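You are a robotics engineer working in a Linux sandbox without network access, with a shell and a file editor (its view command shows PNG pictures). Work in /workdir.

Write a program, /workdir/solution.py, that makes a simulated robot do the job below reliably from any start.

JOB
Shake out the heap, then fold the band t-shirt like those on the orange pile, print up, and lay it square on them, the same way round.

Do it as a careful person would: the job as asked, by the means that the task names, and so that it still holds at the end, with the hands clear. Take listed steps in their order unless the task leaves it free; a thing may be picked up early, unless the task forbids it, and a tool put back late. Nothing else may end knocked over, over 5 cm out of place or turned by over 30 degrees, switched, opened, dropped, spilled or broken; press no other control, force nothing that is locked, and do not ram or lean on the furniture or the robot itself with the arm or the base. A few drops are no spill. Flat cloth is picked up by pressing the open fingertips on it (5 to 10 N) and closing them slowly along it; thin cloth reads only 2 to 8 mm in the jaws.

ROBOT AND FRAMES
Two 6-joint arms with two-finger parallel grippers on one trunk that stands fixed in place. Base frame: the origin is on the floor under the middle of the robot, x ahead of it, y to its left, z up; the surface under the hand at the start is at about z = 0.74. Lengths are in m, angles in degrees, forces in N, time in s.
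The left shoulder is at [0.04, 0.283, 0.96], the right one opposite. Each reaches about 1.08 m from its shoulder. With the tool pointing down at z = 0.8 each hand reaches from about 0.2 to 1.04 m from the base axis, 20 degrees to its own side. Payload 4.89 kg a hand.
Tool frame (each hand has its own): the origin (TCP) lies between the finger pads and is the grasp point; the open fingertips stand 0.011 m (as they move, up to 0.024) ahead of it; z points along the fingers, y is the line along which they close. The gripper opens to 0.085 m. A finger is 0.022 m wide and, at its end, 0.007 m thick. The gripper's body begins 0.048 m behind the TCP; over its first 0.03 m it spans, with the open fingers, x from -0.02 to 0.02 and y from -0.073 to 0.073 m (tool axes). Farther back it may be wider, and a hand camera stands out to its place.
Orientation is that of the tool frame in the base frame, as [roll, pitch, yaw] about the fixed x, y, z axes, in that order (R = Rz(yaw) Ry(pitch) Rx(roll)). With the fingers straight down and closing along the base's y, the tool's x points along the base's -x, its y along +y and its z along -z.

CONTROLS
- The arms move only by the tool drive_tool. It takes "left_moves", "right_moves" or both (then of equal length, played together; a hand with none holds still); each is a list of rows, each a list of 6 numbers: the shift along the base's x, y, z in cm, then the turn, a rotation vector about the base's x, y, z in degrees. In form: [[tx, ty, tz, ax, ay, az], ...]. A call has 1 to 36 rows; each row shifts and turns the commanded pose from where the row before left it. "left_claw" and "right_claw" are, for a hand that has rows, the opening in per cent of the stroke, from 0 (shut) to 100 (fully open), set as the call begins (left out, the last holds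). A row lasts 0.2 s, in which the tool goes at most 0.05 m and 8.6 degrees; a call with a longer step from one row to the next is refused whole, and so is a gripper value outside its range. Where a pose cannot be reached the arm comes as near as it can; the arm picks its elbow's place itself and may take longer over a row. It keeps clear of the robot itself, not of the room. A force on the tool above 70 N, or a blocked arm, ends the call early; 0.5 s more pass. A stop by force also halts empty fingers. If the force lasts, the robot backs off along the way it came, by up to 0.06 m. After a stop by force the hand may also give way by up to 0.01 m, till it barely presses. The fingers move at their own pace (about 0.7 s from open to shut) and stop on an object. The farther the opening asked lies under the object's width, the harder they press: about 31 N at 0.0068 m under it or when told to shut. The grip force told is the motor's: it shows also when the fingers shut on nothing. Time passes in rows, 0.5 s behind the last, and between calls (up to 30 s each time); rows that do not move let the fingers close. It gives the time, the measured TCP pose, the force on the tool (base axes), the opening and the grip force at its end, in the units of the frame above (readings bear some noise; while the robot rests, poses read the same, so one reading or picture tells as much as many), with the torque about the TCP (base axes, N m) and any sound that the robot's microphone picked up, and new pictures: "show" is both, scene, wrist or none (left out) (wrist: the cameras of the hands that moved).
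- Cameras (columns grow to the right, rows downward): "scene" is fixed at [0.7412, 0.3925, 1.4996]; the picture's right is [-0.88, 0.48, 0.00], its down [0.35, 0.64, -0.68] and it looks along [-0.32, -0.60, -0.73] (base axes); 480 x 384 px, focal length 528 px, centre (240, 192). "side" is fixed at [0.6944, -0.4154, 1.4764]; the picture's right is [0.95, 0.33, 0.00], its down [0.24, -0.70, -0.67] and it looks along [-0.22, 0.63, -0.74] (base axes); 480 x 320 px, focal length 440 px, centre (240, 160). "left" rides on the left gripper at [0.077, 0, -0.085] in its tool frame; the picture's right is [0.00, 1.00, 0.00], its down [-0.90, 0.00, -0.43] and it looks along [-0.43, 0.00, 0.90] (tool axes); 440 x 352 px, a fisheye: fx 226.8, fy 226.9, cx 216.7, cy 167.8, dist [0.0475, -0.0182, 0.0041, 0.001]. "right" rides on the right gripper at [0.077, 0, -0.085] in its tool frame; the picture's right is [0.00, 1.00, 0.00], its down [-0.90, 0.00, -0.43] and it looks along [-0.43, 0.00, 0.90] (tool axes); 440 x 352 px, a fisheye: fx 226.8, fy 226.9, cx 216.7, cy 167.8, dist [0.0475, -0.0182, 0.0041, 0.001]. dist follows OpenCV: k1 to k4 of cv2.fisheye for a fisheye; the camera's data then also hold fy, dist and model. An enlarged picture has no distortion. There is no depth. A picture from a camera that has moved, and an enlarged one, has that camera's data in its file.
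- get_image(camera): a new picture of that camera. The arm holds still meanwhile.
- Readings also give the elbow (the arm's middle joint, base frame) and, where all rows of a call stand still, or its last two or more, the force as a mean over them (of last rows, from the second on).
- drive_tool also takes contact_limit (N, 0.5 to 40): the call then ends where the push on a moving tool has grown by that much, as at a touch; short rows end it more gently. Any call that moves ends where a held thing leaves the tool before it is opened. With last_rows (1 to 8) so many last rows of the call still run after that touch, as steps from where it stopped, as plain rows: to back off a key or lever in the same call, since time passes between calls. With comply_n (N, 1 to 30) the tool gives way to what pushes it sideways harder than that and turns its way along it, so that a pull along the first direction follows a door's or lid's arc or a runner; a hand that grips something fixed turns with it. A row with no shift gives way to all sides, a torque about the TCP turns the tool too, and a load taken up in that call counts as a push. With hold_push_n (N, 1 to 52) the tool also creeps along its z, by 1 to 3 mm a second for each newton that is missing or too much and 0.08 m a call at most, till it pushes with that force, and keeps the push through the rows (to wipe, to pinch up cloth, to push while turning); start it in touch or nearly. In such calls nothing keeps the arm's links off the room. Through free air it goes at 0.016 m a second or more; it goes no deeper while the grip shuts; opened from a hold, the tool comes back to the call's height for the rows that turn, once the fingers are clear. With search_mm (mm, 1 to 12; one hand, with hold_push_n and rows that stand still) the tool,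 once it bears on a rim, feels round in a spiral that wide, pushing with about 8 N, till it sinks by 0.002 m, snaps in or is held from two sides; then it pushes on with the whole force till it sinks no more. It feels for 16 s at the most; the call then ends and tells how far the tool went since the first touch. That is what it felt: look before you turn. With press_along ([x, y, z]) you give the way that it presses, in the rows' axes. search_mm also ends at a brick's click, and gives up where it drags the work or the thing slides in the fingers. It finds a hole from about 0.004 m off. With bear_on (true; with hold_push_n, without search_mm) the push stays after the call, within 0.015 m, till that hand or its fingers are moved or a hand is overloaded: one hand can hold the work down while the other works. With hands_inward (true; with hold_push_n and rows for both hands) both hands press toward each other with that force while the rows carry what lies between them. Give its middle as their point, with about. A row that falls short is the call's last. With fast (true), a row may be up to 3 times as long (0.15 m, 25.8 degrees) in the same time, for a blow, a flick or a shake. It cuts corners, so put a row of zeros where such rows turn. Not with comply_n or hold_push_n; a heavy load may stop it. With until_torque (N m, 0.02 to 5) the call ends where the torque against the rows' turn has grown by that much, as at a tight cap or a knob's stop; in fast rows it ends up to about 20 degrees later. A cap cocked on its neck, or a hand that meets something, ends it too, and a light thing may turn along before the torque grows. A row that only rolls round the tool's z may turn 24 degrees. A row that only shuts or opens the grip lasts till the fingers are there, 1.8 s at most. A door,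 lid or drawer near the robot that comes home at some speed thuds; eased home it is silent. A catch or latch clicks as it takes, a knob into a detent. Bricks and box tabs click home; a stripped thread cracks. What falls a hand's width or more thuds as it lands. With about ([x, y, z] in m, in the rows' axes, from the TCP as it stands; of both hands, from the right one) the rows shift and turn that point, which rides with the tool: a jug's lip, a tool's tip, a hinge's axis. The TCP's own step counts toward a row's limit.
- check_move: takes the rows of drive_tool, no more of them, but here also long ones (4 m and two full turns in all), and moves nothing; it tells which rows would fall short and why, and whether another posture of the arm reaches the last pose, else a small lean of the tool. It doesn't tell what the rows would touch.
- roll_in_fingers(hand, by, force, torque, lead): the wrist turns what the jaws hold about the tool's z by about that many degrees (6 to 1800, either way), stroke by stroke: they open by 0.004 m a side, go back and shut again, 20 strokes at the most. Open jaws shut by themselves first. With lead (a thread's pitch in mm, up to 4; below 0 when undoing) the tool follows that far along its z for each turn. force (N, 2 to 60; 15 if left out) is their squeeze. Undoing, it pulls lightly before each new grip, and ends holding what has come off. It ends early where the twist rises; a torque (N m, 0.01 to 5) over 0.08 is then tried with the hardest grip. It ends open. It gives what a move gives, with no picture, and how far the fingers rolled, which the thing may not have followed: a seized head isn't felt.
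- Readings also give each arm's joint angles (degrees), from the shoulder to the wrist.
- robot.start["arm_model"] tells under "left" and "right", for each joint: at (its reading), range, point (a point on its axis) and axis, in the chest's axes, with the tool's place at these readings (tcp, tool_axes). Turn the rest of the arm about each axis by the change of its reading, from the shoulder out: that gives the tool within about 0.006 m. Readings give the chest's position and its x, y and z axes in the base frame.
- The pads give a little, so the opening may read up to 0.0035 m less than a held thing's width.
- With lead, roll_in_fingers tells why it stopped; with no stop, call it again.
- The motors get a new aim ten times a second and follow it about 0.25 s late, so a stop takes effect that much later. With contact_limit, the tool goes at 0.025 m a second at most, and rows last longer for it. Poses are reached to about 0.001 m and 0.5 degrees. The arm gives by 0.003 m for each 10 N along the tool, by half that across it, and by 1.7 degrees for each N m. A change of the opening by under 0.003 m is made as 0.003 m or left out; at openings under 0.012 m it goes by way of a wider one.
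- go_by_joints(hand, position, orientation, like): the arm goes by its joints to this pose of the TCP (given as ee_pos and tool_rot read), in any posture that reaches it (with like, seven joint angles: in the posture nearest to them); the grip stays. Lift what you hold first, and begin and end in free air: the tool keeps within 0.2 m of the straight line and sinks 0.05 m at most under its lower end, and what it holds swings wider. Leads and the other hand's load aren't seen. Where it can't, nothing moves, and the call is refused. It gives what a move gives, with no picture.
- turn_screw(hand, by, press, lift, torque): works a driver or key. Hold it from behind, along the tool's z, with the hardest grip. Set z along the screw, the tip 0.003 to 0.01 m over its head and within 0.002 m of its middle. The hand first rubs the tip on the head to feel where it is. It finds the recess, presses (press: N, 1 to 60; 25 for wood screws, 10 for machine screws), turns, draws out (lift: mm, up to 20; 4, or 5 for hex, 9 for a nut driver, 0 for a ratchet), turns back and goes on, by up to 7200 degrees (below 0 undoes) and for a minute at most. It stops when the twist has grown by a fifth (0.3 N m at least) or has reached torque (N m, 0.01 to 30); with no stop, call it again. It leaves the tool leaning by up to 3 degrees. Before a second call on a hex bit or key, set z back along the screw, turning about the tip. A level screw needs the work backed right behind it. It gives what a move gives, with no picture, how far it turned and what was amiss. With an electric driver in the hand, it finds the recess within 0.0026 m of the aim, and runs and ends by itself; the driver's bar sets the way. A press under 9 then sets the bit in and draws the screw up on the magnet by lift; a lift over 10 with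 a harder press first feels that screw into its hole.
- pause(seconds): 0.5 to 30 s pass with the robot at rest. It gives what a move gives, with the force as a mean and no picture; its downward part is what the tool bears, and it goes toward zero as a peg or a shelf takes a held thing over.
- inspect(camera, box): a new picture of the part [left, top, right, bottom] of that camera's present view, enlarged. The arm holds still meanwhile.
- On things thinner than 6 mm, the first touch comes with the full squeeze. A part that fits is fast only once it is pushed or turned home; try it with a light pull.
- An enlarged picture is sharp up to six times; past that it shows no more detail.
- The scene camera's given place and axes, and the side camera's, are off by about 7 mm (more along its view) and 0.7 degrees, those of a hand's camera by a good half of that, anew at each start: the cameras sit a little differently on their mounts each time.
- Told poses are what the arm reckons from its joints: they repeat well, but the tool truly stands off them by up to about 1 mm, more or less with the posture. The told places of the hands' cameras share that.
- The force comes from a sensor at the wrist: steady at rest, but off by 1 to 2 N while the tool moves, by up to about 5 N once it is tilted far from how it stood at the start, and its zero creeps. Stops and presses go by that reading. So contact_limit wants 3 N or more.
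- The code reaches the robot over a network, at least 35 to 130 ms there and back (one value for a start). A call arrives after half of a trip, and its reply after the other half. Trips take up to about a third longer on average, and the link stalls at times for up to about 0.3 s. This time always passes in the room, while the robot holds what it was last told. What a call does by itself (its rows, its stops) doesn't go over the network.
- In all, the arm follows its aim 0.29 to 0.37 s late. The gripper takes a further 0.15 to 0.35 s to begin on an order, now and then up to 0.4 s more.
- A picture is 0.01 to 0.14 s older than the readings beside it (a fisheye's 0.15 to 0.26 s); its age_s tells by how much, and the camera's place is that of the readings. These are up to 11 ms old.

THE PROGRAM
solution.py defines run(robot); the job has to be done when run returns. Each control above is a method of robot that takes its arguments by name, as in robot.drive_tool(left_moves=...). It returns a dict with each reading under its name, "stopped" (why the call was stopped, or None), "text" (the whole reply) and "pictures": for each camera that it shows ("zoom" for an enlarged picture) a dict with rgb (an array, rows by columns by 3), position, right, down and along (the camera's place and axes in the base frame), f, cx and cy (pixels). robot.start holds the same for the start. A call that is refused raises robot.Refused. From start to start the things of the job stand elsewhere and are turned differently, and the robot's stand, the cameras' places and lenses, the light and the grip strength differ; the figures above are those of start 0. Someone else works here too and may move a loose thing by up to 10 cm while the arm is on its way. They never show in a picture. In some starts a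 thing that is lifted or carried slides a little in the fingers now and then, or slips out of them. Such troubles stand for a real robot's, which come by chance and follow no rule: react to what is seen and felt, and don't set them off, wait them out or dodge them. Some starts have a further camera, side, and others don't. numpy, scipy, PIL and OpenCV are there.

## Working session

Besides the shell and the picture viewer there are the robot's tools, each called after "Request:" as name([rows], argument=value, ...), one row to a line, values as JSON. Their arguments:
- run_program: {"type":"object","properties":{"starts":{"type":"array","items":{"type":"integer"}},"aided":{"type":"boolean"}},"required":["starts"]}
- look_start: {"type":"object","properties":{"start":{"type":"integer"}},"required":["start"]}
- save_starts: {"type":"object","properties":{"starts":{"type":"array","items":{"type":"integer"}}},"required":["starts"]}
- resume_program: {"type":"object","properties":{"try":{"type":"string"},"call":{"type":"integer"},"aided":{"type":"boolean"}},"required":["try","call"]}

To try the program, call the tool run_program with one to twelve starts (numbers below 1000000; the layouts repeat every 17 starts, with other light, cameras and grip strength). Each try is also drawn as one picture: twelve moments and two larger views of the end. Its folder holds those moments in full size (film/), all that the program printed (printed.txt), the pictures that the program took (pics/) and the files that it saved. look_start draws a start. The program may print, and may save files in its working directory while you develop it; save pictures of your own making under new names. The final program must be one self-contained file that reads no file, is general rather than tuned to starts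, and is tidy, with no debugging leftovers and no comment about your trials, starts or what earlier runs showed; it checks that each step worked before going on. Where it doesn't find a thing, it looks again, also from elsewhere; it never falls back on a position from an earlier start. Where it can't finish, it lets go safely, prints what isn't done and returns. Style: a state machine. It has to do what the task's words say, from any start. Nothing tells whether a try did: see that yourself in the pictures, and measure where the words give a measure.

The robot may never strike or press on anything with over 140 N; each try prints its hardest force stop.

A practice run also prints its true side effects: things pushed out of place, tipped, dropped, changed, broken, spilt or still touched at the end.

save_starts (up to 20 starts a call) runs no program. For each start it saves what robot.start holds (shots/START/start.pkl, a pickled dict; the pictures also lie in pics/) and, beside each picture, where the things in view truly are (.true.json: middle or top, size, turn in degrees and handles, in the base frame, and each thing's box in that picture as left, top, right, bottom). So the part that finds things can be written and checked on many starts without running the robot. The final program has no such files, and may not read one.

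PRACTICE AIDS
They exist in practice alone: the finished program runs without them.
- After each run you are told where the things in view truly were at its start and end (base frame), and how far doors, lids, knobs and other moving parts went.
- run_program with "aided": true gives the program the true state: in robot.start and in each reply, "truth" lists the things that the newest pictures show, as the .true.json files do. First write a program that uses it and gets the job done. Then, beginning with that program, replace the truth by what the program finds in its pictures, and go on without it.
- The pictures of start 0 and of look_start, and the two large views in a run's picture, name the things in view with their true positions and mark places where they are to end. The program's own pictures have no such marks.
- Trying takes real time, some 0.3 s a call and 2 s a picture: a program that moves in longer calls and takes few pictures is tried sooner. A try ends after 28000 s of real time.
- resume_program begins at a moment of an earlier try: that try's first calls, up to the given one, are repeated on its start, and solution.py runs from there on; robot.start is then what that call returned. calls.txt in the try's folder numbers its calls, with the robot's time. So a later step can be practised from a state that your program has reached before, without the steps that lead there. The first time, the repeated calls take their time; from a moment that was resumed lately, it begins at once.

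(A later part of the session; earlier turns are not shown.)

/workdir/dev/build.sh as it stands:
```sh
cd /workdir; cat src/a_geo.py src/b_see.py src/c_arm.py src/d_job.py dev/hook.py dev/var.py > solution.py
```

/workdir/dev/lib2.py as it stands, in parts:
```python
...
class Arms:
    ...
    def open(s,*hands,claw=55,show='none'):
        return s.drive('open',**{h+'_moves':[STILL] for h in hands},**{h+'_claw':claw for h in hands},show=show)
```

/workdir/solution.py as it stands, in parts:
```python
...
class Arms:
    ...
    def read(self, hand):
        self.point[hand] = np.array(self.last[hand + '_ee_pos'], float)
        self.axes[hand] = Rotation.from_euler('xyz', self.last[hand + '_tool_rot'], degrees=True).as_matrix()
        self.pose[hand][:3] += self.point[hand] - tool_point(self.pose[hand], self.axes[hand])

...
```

```bash
cd /workdir && sed -n 1,420p src/d_job.py
```

```text
# ---------------------------------------------------------------- the job

MOST_ROUNDS, MOST_TROUBLES = 6, 8
WIDTH, LENGTH = 0.27, 0.355  # of a folded shirt
LABEL_PLACE = np.array([-0.038, 0.])  # from the middle of a folded shirt
TOLERANCE = 0.025
TIP_INSET = 0.045
SHOULDER_GRIP = 0.150
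FAR_FOLD = 0.41
NEAR_HEM = np.array([0.03, -0.33])
SLEEVE_ALLOWANCE = 0.012
COLLAR_GRIP = {'left': (0.022, 0.02, 0.704), 'right': (0.024, 0.014, 0.7)}  # inset, bite, the collar's way in the fold
ROLL = 0.13
CLAMP_REACH = 0.88
END_TILT = 22
CLAMP_TILT = 7
DRAG_Z = 0.825
FOLD_GOAL = -0.17  # from the middle of the pile
LET_HEIGHT = 0.024
GLIDE_Z = TABLE_Z - 0.007  # open fingers are 0.012 shorter than shut ones
TABLE_FRONT = -0.25
PARK = np.array([0.45, -0.62, 1.12, 0., 0.])


def arc(start, end, rise, z_start, z_end):
    """Points of a flattened half circle from one place on the table to another."""
    radius = np.linalg.norm(end - start) / 2
    angles = np.radians([30, 60, 90, 120, 150, 168, 180])
    shares = (1 - np.cos(angles)) / 2
    return [np.r_[start + s * (end - start), z_start + s * (z_end - z_start) + rise * radius * math.sin(a)]
            for s, a in zip(shares, angles)]


def aside(point, way, z):
    """A pose of the right hand, drawn back from a point and tilted, which keeps it clear of the left arm."""
    out = unit(point[:2] - BASE['right'][:2])
    return np.r_[point[:2] - way * out, z, heading(out) - 10, 30]


def swung(hand, pose):
    """A place above a pose, with the arm swung away from the other one."""
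    out = pose[:2] - BASE[hand][:2]
    radius = np.clip(np.linalg.norm(out), 0.45, 0.78)
    return np.r_[BASE[hand][:2] + radius * toward(heading(out) + 30 * SIDE[hand]), max(pose[2], 1.)]


def shortening(height):
    """How much nearer the ends of the cloth come along the table when one of them is dragged at a height."""
    return 1.05 * height ** 1.55


class Job:
    """Each state is a method that does one step and gives the next state."""

    def __init__(self, robot):
        self.arms = Arms(robot)
        self.table = self.work = self.pile = self.pack = None
        self.picture = self.view = self.outline = self.shirt = self.grip = None
        self.trail = []  # the moves of the pile that are still to be undone
        self.covered = False  # whether the shirt has been drawn on to the pile
        self.rounds = 0

    # -- looking

    def see_shirt(self, picture, near, z=TABLE_Z + 0.005):
        self.picture, self.view = picture, View(picture, near, z=z)
        outlines = self.view.outlines(without=self.pile.corners(0.025))
        if not outlines:
            raise Trouble('the shirt is not in sight')
        self.outline = max(outlines, key=lambda o: cv2.pointPolygonTest(np.float32(o), tuple(map(float, near)), True))
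        self.shirt = centroid(self.outline)

    def see_pack(self, picture):
        self.see_shirt(picture, self.shirt, TABLE_Z + 0.018)
        self.pack = straightened(self.outline, -self.work.left)
        dbg('pack', round(self.pack.angle, 1), round(self.pack.length, 3), round(self.pack.width, 3), round(self.pack.fill, 3), (self.pack.local(self.view.label(self.outline)).mean(0) + (self.pack.length / 2, 0)).round(3))

    def pile_view(self, picture):
        return View(picture, self.pile.origin, 0.4, PILE_Z + (0.012 if self.covered else -0.004))

    def see_pile(self, picture):
        found = find_pile(self.pile_view(picture), self.pile.origin, self.pack and self.pack.corners(0.015))
        dbg('pile', self.pile.origin.round(3), round(self.pile.angle, 1), found and (found.origin.round(3), round(found.angle, 1), round(found.length, 3), round(found.width, 3)))
        self.pile = found or self.pile

    def print_shows(self):
        return len(self.view.label(self.outline)) * CELL ** 2 > 0.0006

    def rise_to(self, hand, goal):
        pose = self.arms.pose[hand]
        return [np.r_[pose[:2], max(pose[2], 0.9)], goal]

    def look(self, point, height):
        """Look at the shirt with the right hand and at the pile with the left one."""
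        pictures = self.arms.move(0.55, rest=1, claw=100, look=True,
                                  left=self.rise_to('left', look_pose('left', self.pile.origin, 1.17, self.work.angle)),
                                  right=self.rise_to('right', look_pose('right', point, height, self.work.angle)))
        self.see_pile(pictures['left'])
        self.see_shirt(pictures['right'], point)

    def look_at_pile(self, point=None):
        """Put the right hand away, and give the left one's picture from above the pile or another point."""
        arms, pose = self.arms, self.arms.pose['right']
        if np.linalg.norm(pose[:3] - PARK[:3]) > 0.05:
            arms.move(0.6, right=[np.r_[pose[:2] + 0.2 * unit(PARK[:2] - pose[:2]), max(pose[2], 0.95)], PARK])
        yaw = self.pile.angle + 90 if self.pile.ahead @ self.work.left < -0.6 else self.work.angle
        goal = look_pose('left', self.pile.origin if point is None else point, 1.2, yaw)
        return arms.move(0.55, rest=1, claw=100, look=True, left=self.rise_to('left', goal))['left']

    def misplacement(self, picture):
        """By how much the shirt on the pile stands over its edges or is shifted or turned, in metres."""
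        pile, view = self.pile, self.pile_view(picture)
        outline = min(view.outlines(), key=lambda o: np.linalg.norm(centroid(o) - pile.origin), default=None)
        label = [] if outline is None else view.label(outline)
        if len(label) * CELL ** 2 < 0.005:
            return math.inf
        over = np.max(abs(pile.local(outline)) - (LENGTH / 2, WIDTH / 2), axis=0)
        label = Box(label, pile.ahead)
        shift = abs(pile.local(label.origin) - LABEL_PLACE)
        turn = abs(label.ahead @ pile.left) * LENGTH / 2
        dbg('laid', 'over', over.round(3), 'label', (pile.local(label.origin) - LABEL_PLACE).round(3), round(wrap(label.angle - pile.angle), 1), zoom='left')
        return max(*over, *shift, turn)

    # -- handling the cloth

    def tauten(self, frame, most):
        """Part the hands till the cloth pulls. Gives their places across the frame for a light tension."""
        arms = self.arms
        more = (most - arms.span()) / 2
        if more > 0:
            arms.move(contact_limit=3.5,
                      **{hand: [arms.pose[hand][:2] + SIDE[hand] * more * frame.left] for hand in HANDS})
        return [frame.local(arms.pose[hand][:2])[1] - 0.007 * SIDE[hand] for hand in HANDS]

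    def pinch_end(self, points, angle, skew):
        """Pinch the corners of the cloth's end that faces `angle`, the left hand reaching past the right one."""
        poses = {'left': pinch_pose('left', points['left'], angle - 90, 0, TABLE_Z + 0.001),
                 'right': pinch_pose('right', points['right'], angle - 90 + skew, 30, TABLE_Z + 0.001)}
        self.arms.move(0.45, claw=PINCH_CLAW, left=[poses['left'] + 0.2 * RAISE],
                       right=[aside(poses['right'], 0.17, 0.88)])
        self.arms.pinch(poses, self.view, self.shirt)
        return poses

    def withdraw(self, direction):
        """Loosen the fingers and stroke outward over the edge that they held, which flattens the pinched tuck."""
        arms = self.arms
        arms.release(*HANDS, claw=30)
        stroke = [np.r_[along * direction, rise] for along, rise in ((0.024, 0), (0.045, 0.004), (0.05, 0.025))]
        arms.move(0.12, **{hand: [arms.pose[hand][:3] + step for step in stroke] for hand in HANDS})
        arms.move(0.5, left=[arms.pose['left'] + 0.1 * RAISE], right=[aside(arms.pose['right'], 0.2, 0.87)[:3]])

    def put_down(self, hand):
        """Lift the cloth that a hand holds, and lower it in a heap on to the work place."""
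        arms, place = self.arms, self.work.at(0.17, -0.1)
        arms.move(0.4, rest=2, **{hand: [np.r_[arms.pose[hand][:2], max(arms.pose[hand][2], 1.1)],
                                         np.r_[place, 1.3], np.r_[place, 0.84]]})
        arms.release(hand)
        self.covered = False

    # -- moving the pile

    def push_pile(self, goal, angle):
        """Slide the pile to a place with the open left hand, whose fingertips keep it turned to `angle`."""
        arms, pile = self.arms, self.pile
        way = unit(goal - pile.origin)
        quarter = round(wrap(heading(way) - pile.angle) / 90)
        normal = toward(pile.angle + 90 * quarter)
        behind = ((WIDTH if quarter % 2 else LENGTH) / 2 + 0.011) / (way @ normal) * way
        yaw, tilt = angle + 90 * quarter, CLAMP_TILT
        if normal @ (pile.origin - BASE['left'][:2]) < 0:
            yaw, tilt = yaw + 180, -tilt
        slip = 0.25 * left_of(normal) * (left_of(normal) @ (goal - pile.origin))
        start, end = pile.origin - behind - 0.045 * normal, goal - behind + slip
        arms.move(0.55, claw=100, left=[np.r_[start, 0.9, wrap(yaw), tilt]])
        arms.move(left=[np.r_[start, 0.76], np.r_[start + 0.01 * normal, GLIDE_Z]])
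        arms.move(0.1, left=[np.r_[point, GLIDE_Z] for point in (
            pile.origin - behind, end - 0.008 * way, end, end, end - 0.025 * normal)])
        pile.place(goal, angle)
        arms.move(0.5, left=[np.r_[end - 0.05 * normal, 0.92]])

    def beside(self, pile, gap, height=0.):
        """The poses of the open hands next to the long sides of a pile."""
        across = WIDTH / 2 + 0.011 + gap
        return {hand: pile.pose(0, across * SIDE[hand], GLIDE_Z + height, 90, -CLAMP_TILT * SIDE[hand])
                for hand in HANDS}

    def ways_in(self):
        """For each hand, a path from afar to the side of the pile. The right one passes low under the left arm."""
        high, near, low = (self.beside(self.pile, *place) for place in ((0.04, 0.09), (0.04, 0.02), (0.03, 0)))
        return {'left': [np.r_[swung('left', high['left']), high['left'][3:]], high['left'], low['left']],
                'right': [aside(near['right'], 0.2, 0.88), aside(near['right'], 0.08, 0.81), near['right'], low['right']]}

    def swing_pile(self, goal, angle):
        """Slide and turn the pile on the table between both hands."""
        arms, pile = self.arms, self.pile
        ways = self.ways_in()
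        arms.move(0.5, claw=100, **{hand: way[:1] for hand, way in ways.items()})
        for hand in HANDS[::-1]:
            arms.move(**{hand: ways[hand][1:]})
        arms.move(0.1, **{hand: [pose] for hand, pose in self.beside(pile, 0.008).items()})
        turn = wrap(angle - pile.angle)
        arms.squeeze_and_carry(pile.origin, goal - pile.origin, turn)
        pile.place(goal, pile.angle + turn)
        for hand, way in self.ways_in().items():
            arms.move(**{hand: way[::-1]})

    def move_pile(self, means, goal, angle):
        self.trail.append((means, self.pile.origin, self.pile.angle))
        means(goal, angle)

    def return_pile(self):
        """Take the pile back along the way that it came, and put it right where it stood."""
        if not self.trail:
            return
        _, home, angle = self.trail[0]
        while self.trail:
            self.see_pile(self.look_at_pile())
            means, goal, turned = self.trail[-1]
            means(goal, turned)
            self.trail.pop()
        for tries_left in (2, 1, 0):
            self.picture = self.look_at_pile()
            self.see_pile(self.picture)
            if np.linalg.norm(self.pile.origin - home) < (0.02 if tries_left else 0.04):
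                return
            if tries_left:
                self.push_pile(home, angle)
        raise Trouble('the pile is not back in its place')

    # -- states

    def survey(self):
        """Find the heap, the pile and the table."""
        for left, right in (((0.55, 0.5), (0.66, -0.15)), ((0.75, 0.25), (0.55, -0.5)), ((0.45, 0.75), (0.75, 0.1))):
            places = {'left': np.array(left), 'right': np.array(right)}
            pictures = self.arms.move(0.55, rest=1, claw=100, look=True,
                                      **{hand: [look_pose(hand, places[hand], 1.3, 0)] for hand in HANDS})
            for hand, place in places.items():
                self.pile = self.pile or find_pile(View(pictures[hand], place, 0.7, PILE_Z - 0.004), place)
            if self.pile is None:
                continue
            with contextlib.suppress(Trouble):
                self.see_shirt(pictures['right'], places['right'])
                self.work = Frame(self.shirt, self.pile.angle)
                self.look(self.shirt, 1.3)
                self.table = table = find_table(self.view, self.outline, self.pile)
            if self.table:
                # The shirt is folded a little askew, the more so the farther off the table stands.
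                self.work = Frame((0, 0), table.angle + np.clip(60 * (table.origin @ table.ahead) - 29, 4, 10))
                self.work.origin = table.world(NEAR_HEM) - self.work.world(NEAR_HEM)
                return self.choose_tip
        print('Not done: the heap, the pile or the table was not found.')
        return None

    def assess(self):
        """Look at the shirt, and go on with the step that it is ready for."""
        self.pack = None
        self.look(self.shirt, 1.33)
        slack = 1 if self.rounds < MOST_ROUNDS else 2
        print_up = self.print_shows()
        box = Box(self.outline, -self.work.left if print_up else self.work.left)
        dbg('assess', round(box.angle, 1), round(box.length, 3), round(box.width, 3), round(box.fill, 3), print_up, zoom='right')
        if abs(box.width - WIDTH) > 0.07 or box.fill < 0.75:
            neck, misfit = fit_shape(self.view, self.outline, WHOLE_SIDE)
            dbg('flat', round(misfit, 4), neck.angle, self.work.local(neck.origin).round(3))
            flat = not print_up and misfit < 0.0125 and neck.ahead @ self.work.left > 0.9
            return self.fold_side if flat and not REJECT('flat') else self.choose_tip
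        if print_up:
            self.see_pack(self.picture)
            pack, label = self.pack, self.view.label(self.outline)
            errors = [(pack.length - 0.348) / 0.036, (pack.width - 0.28) / 0.028, (1 - pack.fill) / 0.14,
                      pack.local(label).mean(axis=0)[1] / 0.022 if len(label) else math.inf]
        else:
            errors = [(box.length - 0.675) / 0.045, (box.width - 0.273) / 0.028, (1 - box.fill) / 0.13]
        if np.abs(errors).max() < slack and not REJECT('pack' if print_up else 'strip'):
            return self.fetch_pile if print_up else self.fold_length
        # A bad fold is undone by lifting the shirt by the left side of its collar.
        point = box.at(box.length / 2, -0.08 if print_up else 0.08)
        point = self.outline[np.argmin(np.linalg.norm(self.outline - point, axis=1))]
        self.grip = point - 0.018 * box.ahead, box.angle + 90
        return self.lift

    def choose_tip(self):
        """Choose where to lift the shirt: at its left shoulder if that can be told, else where it sticks out most."""
        fits = {side: fit_shape(self.view, self.outline, UPPER_SIDE, side) for side in (1, -1) if self.rounds}
        side = min(fits, key=lambda s: fits[s][1], default=None)
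        if side and fits[side][1] < 0.008:
            neck = fits[side][0]
            wanted = -1 if self.print_shows() else 1
            point = neck.at(-0.11, 0.25 * side) if side == wanted else neck.at(-0.055, 0.095 * wanted)
            if self.view.sample(self.view.orange, point) and distance('left', point) < 1.02:
                self.grip = point, neck.angle + 90
                return self.lift
        reached = self.outline[distance('left', self.outline) < 1.02]
        if not len(reached):
            raise Trouble('the shirt is out of reach')
        tip = reached[np.argmax(np.linalg.norm(reached - self.shirt, axis=1))]
        inward = unit(self.shirt - tip)
        self.grip = tip + TIP_INSET * inward, heading(inward)
        return self.lift

    def lift(self):
        """Lift the shirt by one point, shake it out, and lay down its lowest end as a tail."""
        if self.rounds >= MOST_ROUNDS:
            return self.give_up
        arms, table = self.arms, self.table
        point, yaw = self.grip
        azimuth = heading(point - BASE['left'][:2])
        arms.move(0.6, right=[PARK])
        pose = pinch_pose('left', point, azimuth + wrap(2 * (yaw - azimuth)) / 2)
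        arms.pinch({'left': pose}, self.view, self.shirt, firm=True)
        self.rounds += 1
        self.pack = None
        start = table.local((0, 0))[1] - 0.06
        top, swing = table.pose(0.14, start, 1.55, -45), table.pose(0.14, start + 0.18, 1.55, -45)
        arms.move(0.45, left=[np.r_[point, 1.0], top])
        arms.move(0.5, rest=4, left=[swing, top] * 2)
        pictures = arms.move(0.4, look=True, claw=100,
                             left=[table.pose(0.18, start + 0.12, 1.47, -55), table.pose(0.31, start + 0.6, 1.15, -90)],
                             right=[[0.5, -0.5, 1.15], table.pose(0.15, start + 0.02, 1.12, 90, -10)])
        self.see_shirt(pictures['right'], table.at(0.2, start + 0.25))
        return self.take_tail

    def take_tail(self):
        """Take the tail's tip, spread the shirt between the hands and lay it down."""
        arms, table = self.arms, self.table
        held = arms.pose['left']
        tail = self.outline[(held[:2] - self.outline) @ table.left > 0.25]
        if not len(tail):
            raise Trouble('the shirt did not fall open')
        tip = tail[np.argmax(np.linalg.norm(tail - held[:2], axis=1))]
        inward = unit(held[:2] - tip)
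        arms.pinch({'right': pinch_pose('right', tip + 0.02 * inward, heading(inward))}, self.view, held[:2], firm=True)
        half = (arms.span() + 0.05) / 2
        arms.move(0.4, left=[held + 0.05 * RAISE, table.pose(0.1, 0.12 + half, 1.28, -90)],
                  right=[arms.pose['right'] + 0.16 * RAISE, table.pose(0.1, 0.12 - half, 1.28, 90)])
        left, right = self.tauten(table, 0.86)
        arms.move(0.35,
                  left=[table.pose(*p, -90) for p in ((0.05, left, 1.2), (0.3, left, 1.0), (0.36, left - 0.07, 0.82))],
                  right=[table.pose(*p, 90) for p in ((0.05, right, 1.2), (0.32, right, 0.96), (0.43, right + 0.05, 0.78))])
        arms.release('left')
        return self.find_shoulder

    def find_shoulder(self):
        """Go on if a shoulder lies free and the hem corner below it is held; else lift the shirt by another point."""
        arms, table = self.arms, self.table
        point = table.at(0.22, 0.15)
        pictures = arms.move(0.55, rest=1, claw=100, look=True, left=[
            np.r_[arms.pose['left'][:2] + 0.04 * table.left, 0.95], look_pose('left', point, 1.17, table.angle - 20)])
        self.see_shirt(pictures['left'], point)
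        fits = {side: fit_shape(self.view, self.outline, UPPER_SIDE, side) for side in (1, -1)}
        side = min(fits, key=lambda s: fits[s][1])
        neck, misfit = fits[side]
        held = arms.pose['right'][:2]
        dbg('diag', side, round(misfit, 4), self.print_shows(), neck.angle, neck.local(held).round(3))
        if misfit < 0.008 and side == 1 and np.linalg.norm(neck.local(held) - HEM) < 0.22:
            reach = edge(neck.local(self.outline), 1, SHOULDER_GRIP, 1)
            self.grip = neck.at(reach - 0.016, SHOULDER_GRIP), wrap(neck.angle + 170)
            return self.shake
        if misfit < 0.006:
            self.grip = neck.at(-0.11, 0.25 * side), neck.angle + 90
        else:
            tip = extreme(self.outline, table.left if self.rounds % 2 else -table.ahead)
            near = self.outline[abs(np.linalg.norm(self.outline - tip, axis=1) - 0.08) < 0.02]
            self.grip = (near.mean(axis=0) if len(near) else tip), table.angle + 90
        arms.release('right')
        arms.move(0.5, right=[arms.pose['right'] + 0.15 * RAISE])
        return self.lift

    def shake(self):
        """Hold the shirt by a shoulder and the hem, shake it and lay it print down with that side folded in."""
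        arms, work = self.arms, self.work
        arms.pinch({'left': pinch_pose('left', *self.grip)}, self.view, self.shirt, firm=True)
        half = min(arms.span(), 0.57) / 2
        high = {'left': 1.29, 'right': 1.37}
        arms.move(0.4, **{hand: [np.r_[arms.pose[hand][:2], 0.96],
                                 work.pose(0.05, SIDE[hand] * half, high[hand], -90 * SIDE[hand])] for hand in HANDS})
        along = dict(zip(HANDS, self.tauten(work, 0.65)))

        def path(hand, *places):
            return [np.r_[work.at(ahead, along[hand]), z] for ahead, z in places]

        arms.move(0.65, rest=2,
                  **{hand: path(hand, *((ahead, high[hand]) for ahead in (0.15, 0, 0.15, 0, -0.19))) for hand in HANDS})
        far = FAR_FOLD
        arms.move(0.3, left=path('left', (-0.16, 1.25), (far - 0.04, 0.80), (far, 0.76), (far, 0.752)),
                  right=path('right', (-0.16, 1.33), (far - 0.01, 0.86), (far + 0.045, 0.81), (far + 0.01, 0.825),
                             (far - 0.05, 0.80), (far - 0.08, 0.757)))
        arms.release(*HANDS)
        self.shirt = work.at(0.15, 0.03)
        return self.assess

    def fold_side(self):
        """Fold the near side over, by the cuff and the hem corner."""
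        arms, work = self.arms, self.work
        neck = fit_shape(self.view, self.outline, UPPER_SIDE + [(-0.45, 0.25)])[0]
        shape = neck.local(self.outline)
        far = edge_line(shape, np.linspace(-0.08, -0.6, 14), -1)
        dbg('far', far(-0.08).round(3), far(-0.6).round(3))
        grips = {'left': extreme(shape, (0.1, 1)) - (0.008, 0.016),
                 'right': extreme(shape, (-1, 1)) + (0.02, -0.016)}
        grips['right'][1] -= max(0., 0.032 - self.table.local(neck.world(grips['right']))[0])
        width = {'left': WIDTH + SLEEVE_ALLOWANCE - 0.002, 'right': WIDTH - 0.008}
        yaws = {'left': neck.angle - 180, 'right': neck.angle}
        arms.pinch({hand: pinch_pose(hand, neck.world(grips[hand]), yaws[hand]) for hand in HANDS}, self.view, self.shirt)
        pull = max(0.02, work.local(neck.at(-0.6, far(-0.6) + WIDTH))[0] - 0.048)
        paths = {}
        for hand, (along, across) in grips.items():
            start = neck.at(along, across + pull)
            end = neck.at(along, 2 * (far(along) + width[hand]) - across + pull)
            paths[hand] = [np.r_[neck.at(along, across + 0.01), 0.755], np.r_[start, 0.76],
                           *arc(start, end, 0.8, 0.76, 0.758)]
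        arms.move(0.3, **paths)
        arms.release(*HANDS)
        self.shirt = neck.at(-0.34, pull)
        return self.assess

    def fold_length(self):
        """Roll the collar half over the hem half, so that the print comes on top and the sleeves stay inside."""
        arms = self.arms
```

```bash
cd /workdir && sed -n 421,900p src/d_job.py
```

```text
        self.see_shirt(self.picture, self.shirt, TABLE_Z + 0.01)
        box = straightened(self.outline, self.work.left)
        strip = Frame(box.at(box.length / 2, 0), box.angle)
        shape = strip.local(self.outline)
        dbg('widths', [(edge(shape, 0, s, 1) - edge(shape, 0, s, -1)).round(3).item() for s in (-0.06, -0.1, -0.2, -0.3, -0.4, -0.5, -0.6)])
        starts, ends = {}, {}
        for hand in HANDS:
            inset, bite, way = COLLAR_GRIP[hand]
            across = edge(shape, 0, -0.07, -SIDE[hand]) + inset * SIDE[hand]
            along = edge(shape, 1, across, 1) - bite
            starts[hand] = strip.at(along, across)
            ends[hand] = strip.at(-way - along, across - 0.003 * SIDE[hand])

        # The strip is first drawn along itself, so far that the left hand can finish the fold.
        steps = np.arange(0.02, 0.45, 0.01)
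        least, enough = (next((s for s in steps if distance('left', ends['left'] + s * strip.ahead) < reach), steps[-1])
                         for reach in (1.015, 1.005))
        room = max([0.] + [s for s in steps if distance('right', starts['right'] + s * strip.ahead) < 1.04])
        shift = np.clip(room, least, enough)
        lead = min(shift, room)
        height = next(h for h in np.arange(0.12, 0.6, 0.01) if shortening(h) - shortening(0.12) >= shift - lead)
        dbg('shift', round(shift, 3), 'lead', round(lead, 3), 'height', round(height, 2), 'strip', strip.origin.round(3), round(strip.angle, 1))
        poses = self.pinch_end(starts, strip.angle, 30)
        paths = {}
        for hand in HANDS:
            start, end = Frame(starts[hand], strip.angle), Frame(ends[hand] + shift * strip.ahead, strip.angle)
            angles = poses[hand][3:] + np.array([-18, END_TILT]) * (hand == 'left')
            paths[hand] = [np.r_[start.origin, 0.76], np.r_[start.at(0.3 * lead, 0), TABLE_Z + 0.8 * height],
                           np.r_[start.at(lead, 0), TABLE_Z + height], np.r_[start.at(lead - height, 0), TABLE_Z + ROLL],
                           np.r_[end.at(0.2, 0), TABLE_Z + ROLL, angles], np.r_[end.at(0.04, 0), TABLE_Z + 0.055],
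                           np.r_[end.origin, TABLE_Z + LET_HEIGHT]]
        arms.move(**paths)
        self.withdraw(-strip.ahead)
        self.shirt = strip.at(shift - 1.5 * LENGTH, 0)
        return self.assess

    def fetch_pile(self):
        """Bring the pile in line with the folded shirt, with its collar end next to the fold."""
        self.see_pile(self.look_at_pile())
        pile, pack = self.pile, self.pack
        rim = np.vstack([np.linspace(a, b, 20) for a, b in zip(pack.corners(), np.roll(pack.corners(), 1, axis=0))])

        def cost(shift):
            """Of pushing the pile to where both hands can take it between them."""
            moved = Frame(pile.world(shift), pile.angle)
            poses = self.beside(moved, 0)
            gap = np.max(abs(moved.local(rim)) - (LENGTH / 2, WIDTH / 2), axis=1).min()
            overhang = TABLE_FRONT + 0.14 - self.table.local(moved.origin)[0]
            strain = max(0, distance('right', poses['right']) - CLAMP_REACH) + max(0, 0.05 - clearance(poses))
            blocked = np.any(shift) and (gap < 0.07 or overhang > 0)
            return 100 * blocked + 30 * strain + np.linalg.norm(shift) + abs(shift).min()

        def suits(place, reach):
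            return (np.linalg.norm(rim - place.origin, axis=1).min() > 0.24
                    and distance('right', place.at(0.01 - LENGTH / 2, -0.11)) < reach
                    and clearance(self.beside(place, 0)) > 0.05)

        shifts = [size * toward(angle + slant) for size in np.arange(0.04, 0.4, 0.02)
                  for angle in (-90, 180) for slant in (0, -12, 12, -24, 24)]
        shift = min([np.zeros(2)] + shifts, key=cost)
        ends = [Frame(pack.at(-pack.length / 2, 0) - travel * toward(pack.angle + slant), pack.angle + 0.82 * slant)
                for slant in range(0, 33, 4) for travel in np.arange(0.38, 0.5, 0.005)]
        places = [Frame(end.at(LENGTH / 2, 0), end.angle) for end in ends]
        place = next((place for reach in (1., 1.02, 1.04) for place in places if suits(place, reach)), None)
        if place is None:
            raise Trouble('there is no place where both hands reach over the pile')
        dbg('fetch', 'shift', shift.round(2), round(cost(shift), 3), 'place', place.origin.round(3), round(place.angle, 1))
        if np.any(shift):
            self.move_pile(self.push_pile, pile.world(shift), pile.angle)
            self.see_pile(self.look_at_pile())
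        self.move_pile(self.swing_pile, place.origin, place.angle)
        return self.carry

    def carry(self):
        """Draw the folded shirt by its fold over the pile."""
        arms, planned = self.arms, self.pile
        picture = self.look_at_pile((planned.origin + self.pack.origin) / 2)
        self.see_pile(picture)
        self.see_pack(picture)
        dbg('carry', zoom='left')
        pile, pack = self.pile, self.pack
        if np.linalg.norm(pile.origin - planned.origin) > 0.06 or pile.ahead @ planned.ahead < 0.95:
            raise Trouble('the pile did not come to the shirt')
        shape = pack.local(self.outline)
        grips = {}
        for hand in HANDS:
            across = edge(shape, 0, 0.05 - pack.length / 2, SIDE[hand]) - 0.03 * SIDE[hand]
            grips[hand] = edge(shape, 1, across, -1) + 0.014, across
        poses = self.pinch_end({hand: pack.world(grips[hand]) for hand in HANDS}, pack.angle + 180, 45)
        turn = wrap(pile.angle - pack.angle)
        fold = np.array([np.mean([grip[0] for grip in grips.values()]) - 0.014, 0])
        start, goal = pack.world(fold), pile.at(FOLD_GOAL, 0)
        paths = {hand: [] for hand in HANDS}
        for share, turned, z in ((0, 0, 0.765), (0.06, 0.1, DRAG_Z - 0.015), (0.15, 0.28, DRAG_Z), (0.4, 0.6, DRAG_Z),
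                                 (0.85, 0.95, DRAG_Z), (1, 1, PILE_Z + LET_HEIGHT)):
            bar = Frame(start + share * (goal - start), pack.angle + turned * turn)
            for hand in HANDS:
                angles = poses[hand][3:] + (turned * turn, 0) + share ** 2 * np.array([15, 6]) * (hand == 'right')
                paths[hand].append(np.r_[bar.world(grips[hand] - fold), z, angles])
        self.covered, self.pack = True, None
        arms.move(0.15, **paths)
        self.withdraw(-pile.ahead)
        return self.check

    def check(self):
        """See that the shirt lies square on the pile, while it can still be done over."""
        if (self.misplacement(self.look_at_pile()) > TOLERANCE + 0.005 or REJECT('laid')) and self.rounds < MOST_ROUNDS:
            raise Trouble('the shirt does not lie square on the pile')
        return self.finish

    def finish(self):
        """Put the pile back in its place, and look at the result."""
        self.return_pile()
        if self.misplacement(self.picture) > TOLERANCE + 0.005:
            print('Not done: the folded shirt does not lie square on the pile.')
        else:
            print('Done: the shirt lies folded on the pile.')
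        return None

    def free_hands(self):
        """Set down what the hands hold, and draw them up and apart."""
        arms = self.arms
        carrier = next((hand for hand in HANDS if hand in arms.holding and (self.covered or arms.pose[hand][2] > 0.9)), None)
        empty = [hand for hand in HANDS if hand != carrier]
        if arms.holding - {carrier}:
            arms.release(*empty)
        for hand in empty:
            with contextlib.suppress(Trouble):
                arms.move(**{hand: [arms.pose[hand] + 0.08 * RAISE * (arms.pose[hand][2] < 1), swung(hand, arms.pose[hand])]})
        if carrier:
            self.put_down(carrier)

    def take_off(self):
        """Take the shirt off the pile, by a part that lies on the table or else by its middle."""
        picture = self.look_at_pile()
        try:
            self.see_shirt(picture, self.pile.origin)
            point, z = self.view.grid.reshape(-1, 2)[np.argmax(self.view.depth(self.outline))], TABLE_Z
        except Trouble:
            self.view, point, z = self.pile_view(picture), self.pile.at(0.1, 0), PILE_Z
        pose = pinch_pose('left', point, heading(point - BASE['left'][:2]), z=z)
        self.arms.pinch({'left': pose}, self.view, self.pile.origin)
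        self.put_down('left')

    def recover(self):
        """Clear the pile and put it back, and go on from how the shirt lies then."""
        self.free_hands()
        if self.covered:
            self.take_off()
        self.return_pile()
        self.shirt = self.work.at(0.2, 0.)
        return self.assess

    def give_up(self):
        for step in (self.free_hands, lambda: self.arms.release(*HANDS), self.return_pile, self.free_hands):
            with contextlib.suppress(Trouble):
                step()
        print('Not done: the shirt is not folded and laid on the pile.')
        return None


def run(robot):
    job = Job(robot)
    state, troubles = job.survey, 0
    while state:
        try:
            state = state()
        except Trouble as trouble:
            print(f'{state.__name__}: {trouble}')
            dbg('TROUBLE', state.__name__, trouble)
            troubles += 1
            if troubles > MOST_TROUBLES or not job.table:
                state = job.give_up
            elif state == job.finish:
                job.free_hands()
            else:
                state = job.recover
```

```bash
cd /workdir && sh dev/build.sh && python -c "import ast;ast.parse(open('solution.py').read())"
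```

```text
(no output)
```

Request:
run_program(starts=[0,3,5,7,9,10,11,12,13,14,15,16], aided=true)

```text
start 0: the program ran to its end; ended at 364 s after 144 calls; force stops 0; side effects: none; picture: runs/017_start0/film.png
truly, at the start (base frame, m): band t-shirt middle [0.707, -0.049, 0.784], its own corners (two of the hem, then the upper outer ends) [[0.708, 0.045, 0.744], [0.725, -0.061, 0.742], [0.587, 0.043, 0.752], [0.773, 0.013, 0.741]], the middle of its top edge [0.665, -0.156, 0.744], 12% lying open
truly, at the end (base frame, m): band t-shirt middle [0.795, 0.152, 0.761], its own corners (two of the hem, then the upper outer ends) [[0.862, -0.255, 0.747], [0.727, -0.014, 0.742], [0.744, 0.327, 0.742], [0.72, 0.211, 0.741]], the middle of its top edge [0.804, 0.392, 0.757], 25% lying open
fold_length: the cloth is not in the fingers
take_tail: the shirt did not fall open
Not done: the shirt is not folded and laid on the pile.

start 3: the program ran to its end; ended at 221 s after 97 calls; force stops 1, the hardest at 70 N; side effects: none; picture: runs/017_start3/film.png
truly, at the start (base frame, m): band t-shirt middle [0.765, -0.018, 0.784], its own corners (two of the hem, then the upper outer ends) [[0.722, 0.067, 0.744], [0.787, -0.02, 0.742], [0.616, 0.009, 0.752], [0.795, 0.068, 0.741]], the middle of its top edge [0.777, -0.132, 0.744], 12% lying open; folded band t-shirt middle [0.548, 0.495, 0.769], turned -77.0 degrees
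truly, at the end (base frame, m): band t-shirt middle [0.533, 0.494, 0.792], its own corners (two of the hem, then the upper outer ends) [[0.665, 0.566, 0.789], [0.681, 0.476, 0.79], [0.557, 0.505, 0.791], [0.541, 0.457, 0.793]], the middle of its top edge [0.695, 0.549, 0.783], 26% lying open
finish: a move ended early
Done: the shirt lies folded on the pile.

start 5: the program crashed; ended at 15 s after 6 calls; force stops 0; side effects: band tee is still touched; picture: runs/017_start5/film.png
truly, at the start (base frame, m): band t-shirt middle [0.719, -0.175, 0.784], its own corners (two of the hem, then the upper outer ends) [[0.701, -0.082, 0.744], [0.739, -0.183, 0.742], [0.583, -0.107, 0.752], [0.771, -0.1, 0.741]], the middle of its top edge [0.698, -0.288, 0.744], 12% lying open; folded band t-shirt middle [0.49, 0.363, 0.769], turned -98.0 degrees; folded band t-shirt middle [0.506, 0.363, 0.749], turned -101.0 degrees
truly, at the end (base frame, m): band t-shirt middle [0.719, -0.173, 0.783], its own corners (two of the hem, then the upper outer ends) [[0.701, -0.082, 0.744], [0.739, -0.183, 0.742], [0.593, -0.112, 0.756], [0.771, -0.1, 0.741]], the middle of its top edge [0.698, -0.288, 0.744], 11% lying open
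Traceback (most recent call last):
  File "solution.py", line 1184, in run
    _run(DEV['robot'])
    ~~~~^^^^^^^^^^^^^^
  File "solution.py", line 1119, in run
    state = state()
  File "solution.py", line 843, in lift
    arms.pinch({'left': pose}, self.view, self.shirt, firm=True)
    ~~~~~~~~~~^^^^^^^^^^^^^^^^^^^^^^^^^^^^^^^^^^^^^^^^^^^^^^^^^^
  File "solution.py", line 515, in pinch
    self.claws(empty, 0)
    ~~~~~~~~~~^^^^^^^^^^
  File "solution.py", line 495, in claws
    self.drive({hand: [STILL] for hand in hands}, claw)
    ~~~~~~~~~~^^^^^^^^^^^^^^^^^^^^^^^^^^^^^^^^^^^^^^^^^
  File "solution.py", line 1178, in drive
    return _drive(s,rows,claw,**o)
  File "solution.py", line 450, in drive
    self.last = self.robot.drive_tool(**{hand + '_moves': rows[hand] for hand in rows}, **options)
                ~~~~~~~~~~~~~~~~~~~~~^^^^^^^^^^^^^^^^^^^^^^^^^^^^^^^^^^^^^^^^^^^^^^^^^^^^^^^^^^^^^
  File "solution.py", line 1147, in call
    t=time.time(); r=getattr(s.r,name)(**kw); s.n+=1; f=sys._getframe(1); tags=[]
                     ~~~~~~~~~~~~~~~~~^^^^^^
Refused: the controller broke the call off; the robot may have moved

start 7: the program ran to its end; ended at 208 s after 90 calls; force stops 0; side effects: none; picture: runs/017_start7/film.png
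truly, at the start (base frame, m): band t-shirt middle [0.706, 0.147, 0.784], its own corners (two of the hem, then the upper outer ends) [[0.686, 0.239, 0.744], [0.727, 0.139, 0.742], [0.568, 0.21, 0.752], [0.757, 0.223, 0.741]], the middle of its top edge [0.689, 0.033, 0.744], 12% lying open
truly, at the end (base frame, m): band t-shirt middle [0.454, 0.71, 0.792], its own corners (two of the hem, then the upper outer ends) [[0.584, 0.673, 0.786], [0.576, 0.631, 0.788], [0.485, 0.727, 0.784], [0.466, 0.674, 0.79]], the middle of its top edge [0.623, 0.657, 0.781], 27% lying open
Done: the shirt lies folded on the pile.

start 9: the program ran to its end; ended at 224 s after 93 calls; force stops 0; side effects: none; picture: runs/017_start9/film.png
truly, at the start (base frame, m): band t-shirt middle [0.705, -0.084, 0.784], its own corners (two of the hem, then the upper outer ends) [[0.687, 0.008, 0.744], [0.725, -0.093, 0.742], [0.569, -0.017, 0.752], [0.758, -0.01, 0.741]], the middle of its top edge [0.684, -0.197, 0.744], 12% lying open
truly, at the end (base frame, m): band t-shirt middle [0.435, 0.564, 0.792], its own corners (two of the hem, then the upper outer ends) [[0.569, 0.615, 0.786], [0.593, 0.547, 0.789], [0.48, 0.607, 0.784], [0.451, 0.541, 0.792]], the middle of its top edge [0.606, 0.617, 0.781], 28% lying open
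Done: the shirt lies folded on the pile.

start 10: the program ran to its end; ended at 565 s after 212 calls; force stops 0; side effects: none; picture: runs/017_start10/film.png
truly, at the start (base frame, m): band t-shirt middle [0.727, 0.054, 0.784], its own corners (two of the hem, then the upper outer ends) [[0.718, 0.147, 0.744], [0.747, 0.043, 0.742], [0.598, 0.132, 0.752], [0.786, 0.123, 0.741]], the middle of its top edge [0.697, -0.057, 0.744], 12% lying open; folded band t-shirt middle [0.531, 0.651, 0.769], turned -74.0 degrees; folded band t-shirt middle [0.543, 0.66, 0.749], turned -76.0 degrees
truly, at the end (base frame, m): band t-shirt middle [0.71, 0.112, 0.745], its own corners (two of the hem, then the upper outer ends) [[0.539, -0.228, 0.742], [0.828, -0.256, 0.751], [0.705, 0.24, 0.748], [0.394, 0.277, 0.743]], the middle of its top edge [0.751, 0.416, 0.742], 76% lying open
check: the shirt does not lie square on the pile
Not done: the shirt is not folded and laid on the pile.

start 11: the program ran to its end; ended at 214 s after 95 calls; force stops 0; side effects: none; picture: runs/017_start11/film.png
truly, at the start (base frame, m): band t-shirt middle [0.778, 0.04, 0.784], its own corners (two of the hem, then the upper outer ends) [[0.752, 0.13, 0.744], [0.799, 0.033, 0.742], [0.636, 0.092, 0.752], [0.823, 0.119, 0.741]], the middle of its top edge [0.77, -0.075, 0.744], 12% lying open; folded band t-shirt middle [0.568, 0.542, 0.769], turned -103.0 degrees
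truly, at the end (base frame, m): band t-shirt middle [0.555, 0.526, 0.792], its own corners (two of the hem, then the upper outer ends) [[0.705, 0.495, 0.793], [0.685, 0.437, 0.792], [0.61, 0.538, 0.785], [0.585, 0.497, 0.794]], the middle of its top edge [0.711, 0.458, 0.785], 26% lying open
Done: the shirt lies folded on the pile.

start 12: the program ran to its end; ended at 409 s after 162 calls; force stops 0; side effects: none; picture: runs/017_start12/film.png
truly, at the start (base frame, m): band t-shirt middle [0.727, 0.117, 0.784], its own corners (two of the hem, then the upper outer ends) [[0.735, 0.211, 0.744], [0.744, 0.103, 0.742], [0.614, 0.219, 0.752], [0.798, 0.174, 0.741]], the middle of its top edge [0.676, 0.014, 0.744], 12% lying open; folded band t-shirt middle [0.457, 0.669, 0.769], turned -94.0 degrees; folded band t-shirt middle [0.473, 0.668, 0.749], turned -96.0 degrees
truly, at the end (base frame, m): band t-shirt middle [0.634, -0.015, 0.775], its own corners (two of the hem, then the upper outer ends) [[0.68, 0.054, 0.767], [0.679, 0.067, 0.809], [0.616, -0.037, 0.741], [0.593, -0.001, 0.741]], the middle of its top edge [0.635, -0.079, 0.768], 13% lying open
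check: the shirt does not lie square on the pile
take_tail: the shirt did not fall open
lift: the shirt is not in sight
take_tail: the shirt did not fall open
lift: the shirt is not in sight
lift: the cloth is not in the fingers
Not done: the shirt is not folded and laid on the pile.

start 13: the program ran to its end; ended at 460 s after 181 calls; force stops 0; side effects: none; picture: runs/017_start13/film.png
truly, at the start (base frame, m): band t-shirt middle [0.681, 0.043, 0.784], its own corners (two of the hem, then the upper outer ends) [[0.677, 0.137, 0.744], [0.7, 0.032, 0.742], [0.556, 0.129, 0.752], [0.744, 0.109, 0.741]], the middle of its top edge [0.644, -0.066, 0.744], 12% lying open
truly, at the end (base frame, m): band t-shirt middle [0.777, 0.258, 0.759], its own corners (two of the hem, then the upper outer ends) [[0.706, 0.06, 0.745], [0.876, -0.111, 0.746], [0.598, 0.254, 0.747], [0.728, 0.449, 0.771]], the middle of its top edge [0.752, 0.503, 0.745], 32% lying open; folded band t-shirt middle [0.48, 0.726, 0.769], turned -89.0 degrees
check: the shirt does not lie square on the pile
take_tail: the shirt did not fall open
take_tail: the shirt did not fall open
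take_tail: the shirt did not fall open
lift: the cloth was moved
Not done: the shirt is not folded and laid on the pile.

start 14: the program ran to its end; ended at 199 s after 80 calls; force stops 0; side effects: none; picture: runs/017_start14/film.png
truly, at the start (base frame, m): band t-shirt middle [0.68, -0.201, 0.784], its own corners (two of the hem, then the upper outer ends) [[0.644, -0.114, 0.744], [0.702, -0.206, 0.742], [0.533, -0.163, 0.752], [0.717, -0.118, 0.741]], the middle of its top edge [0.683, -0.316, 0.744], 12% lying open; folded band t-shirt middle [0.528, 0.401, 0.769], turned -73.0 degrees
truly, at the end (base frame, m): band t-shirt middle [0.504, 0.399, 0.792], its own corners (two of the hem, then the upper outer ends) [[0.62, 0.465, 0.784], [0.652, 0.403, 0.788], [0.546, 0.414, 0.785], [0.504, 0.359, 0.79]], the middle of its top edge [0.668, 0.46, 0.781], 27% lying open
Done: the shirt lies folded on the pile.

start 15: the program ran to its end; ended at 227 s after 98 calls; force stops 0; side effects: none; picture: runs/017_start15/film.png
truly, at the start (base frame, m): band t-shirt middle [0.693, -0.076, 0.784], its own corners (two of the hem, then the upper outer ends) [[0.648, 0.007, 0.744], [0.715, -0.078, 0.742], [0.543, -0.054, 0.752], [0.721, 0.011, 0.741]], the middle of its top edge [0.709, -0.19, 0.744], 12% lying open
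truly, at the end (base frame, m): band t-shirt middle [0.458, 0.573, 0.791], its own corners (two of the hem, then the upper outer ends) [[0.599, 0.625, 0.795], [0.6, 0.545, 0.794], [0.496, 0.61, 0.784], [0.472, 0.536, 0.789]], the middle of its top edge [0.626, 0.589, 0.783], 27% lying open
Done: the shirt lies folded on the pile.

start 16: the program ran to its end; ended at 263 s after 107 calls; force stops 0; side effects: none; picture: runs/017_start16/film.png
truly, at the start (base frame, m): band t-shirt middle [0.825, -0.162, 0.784], its own corners (two of the hem, then the upper outer ends) [[0.836, -0.068, 0.744], [0.841, -0.177, 0.742], [0.716, -0.057, 0.752], [0.898, -0.108, 0.741]], the middle of its top edge [0.771, -0.264, 0.744], 12% lying open; folded band t-shirt middle [0.674, 0.418, 0.769], turned -78.0 degrees
truly, at the end (base frame, m): band t-shirt middle [0.99, -0.022, 0.758], its own corners (two of the hem, then the upper outer ends) [[0.95, 0.157, 0.742], [0.949, 0.238, 0.782], [0.781, 0.02, 0.747], [1.021, -0.286, 0.75]], the middle of its top edge [0.992, -0.237, 0.744], 34% lying open
take_tail: the cloth is out of reach
Not done: the shirt is not folded and laid on the pile.
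```

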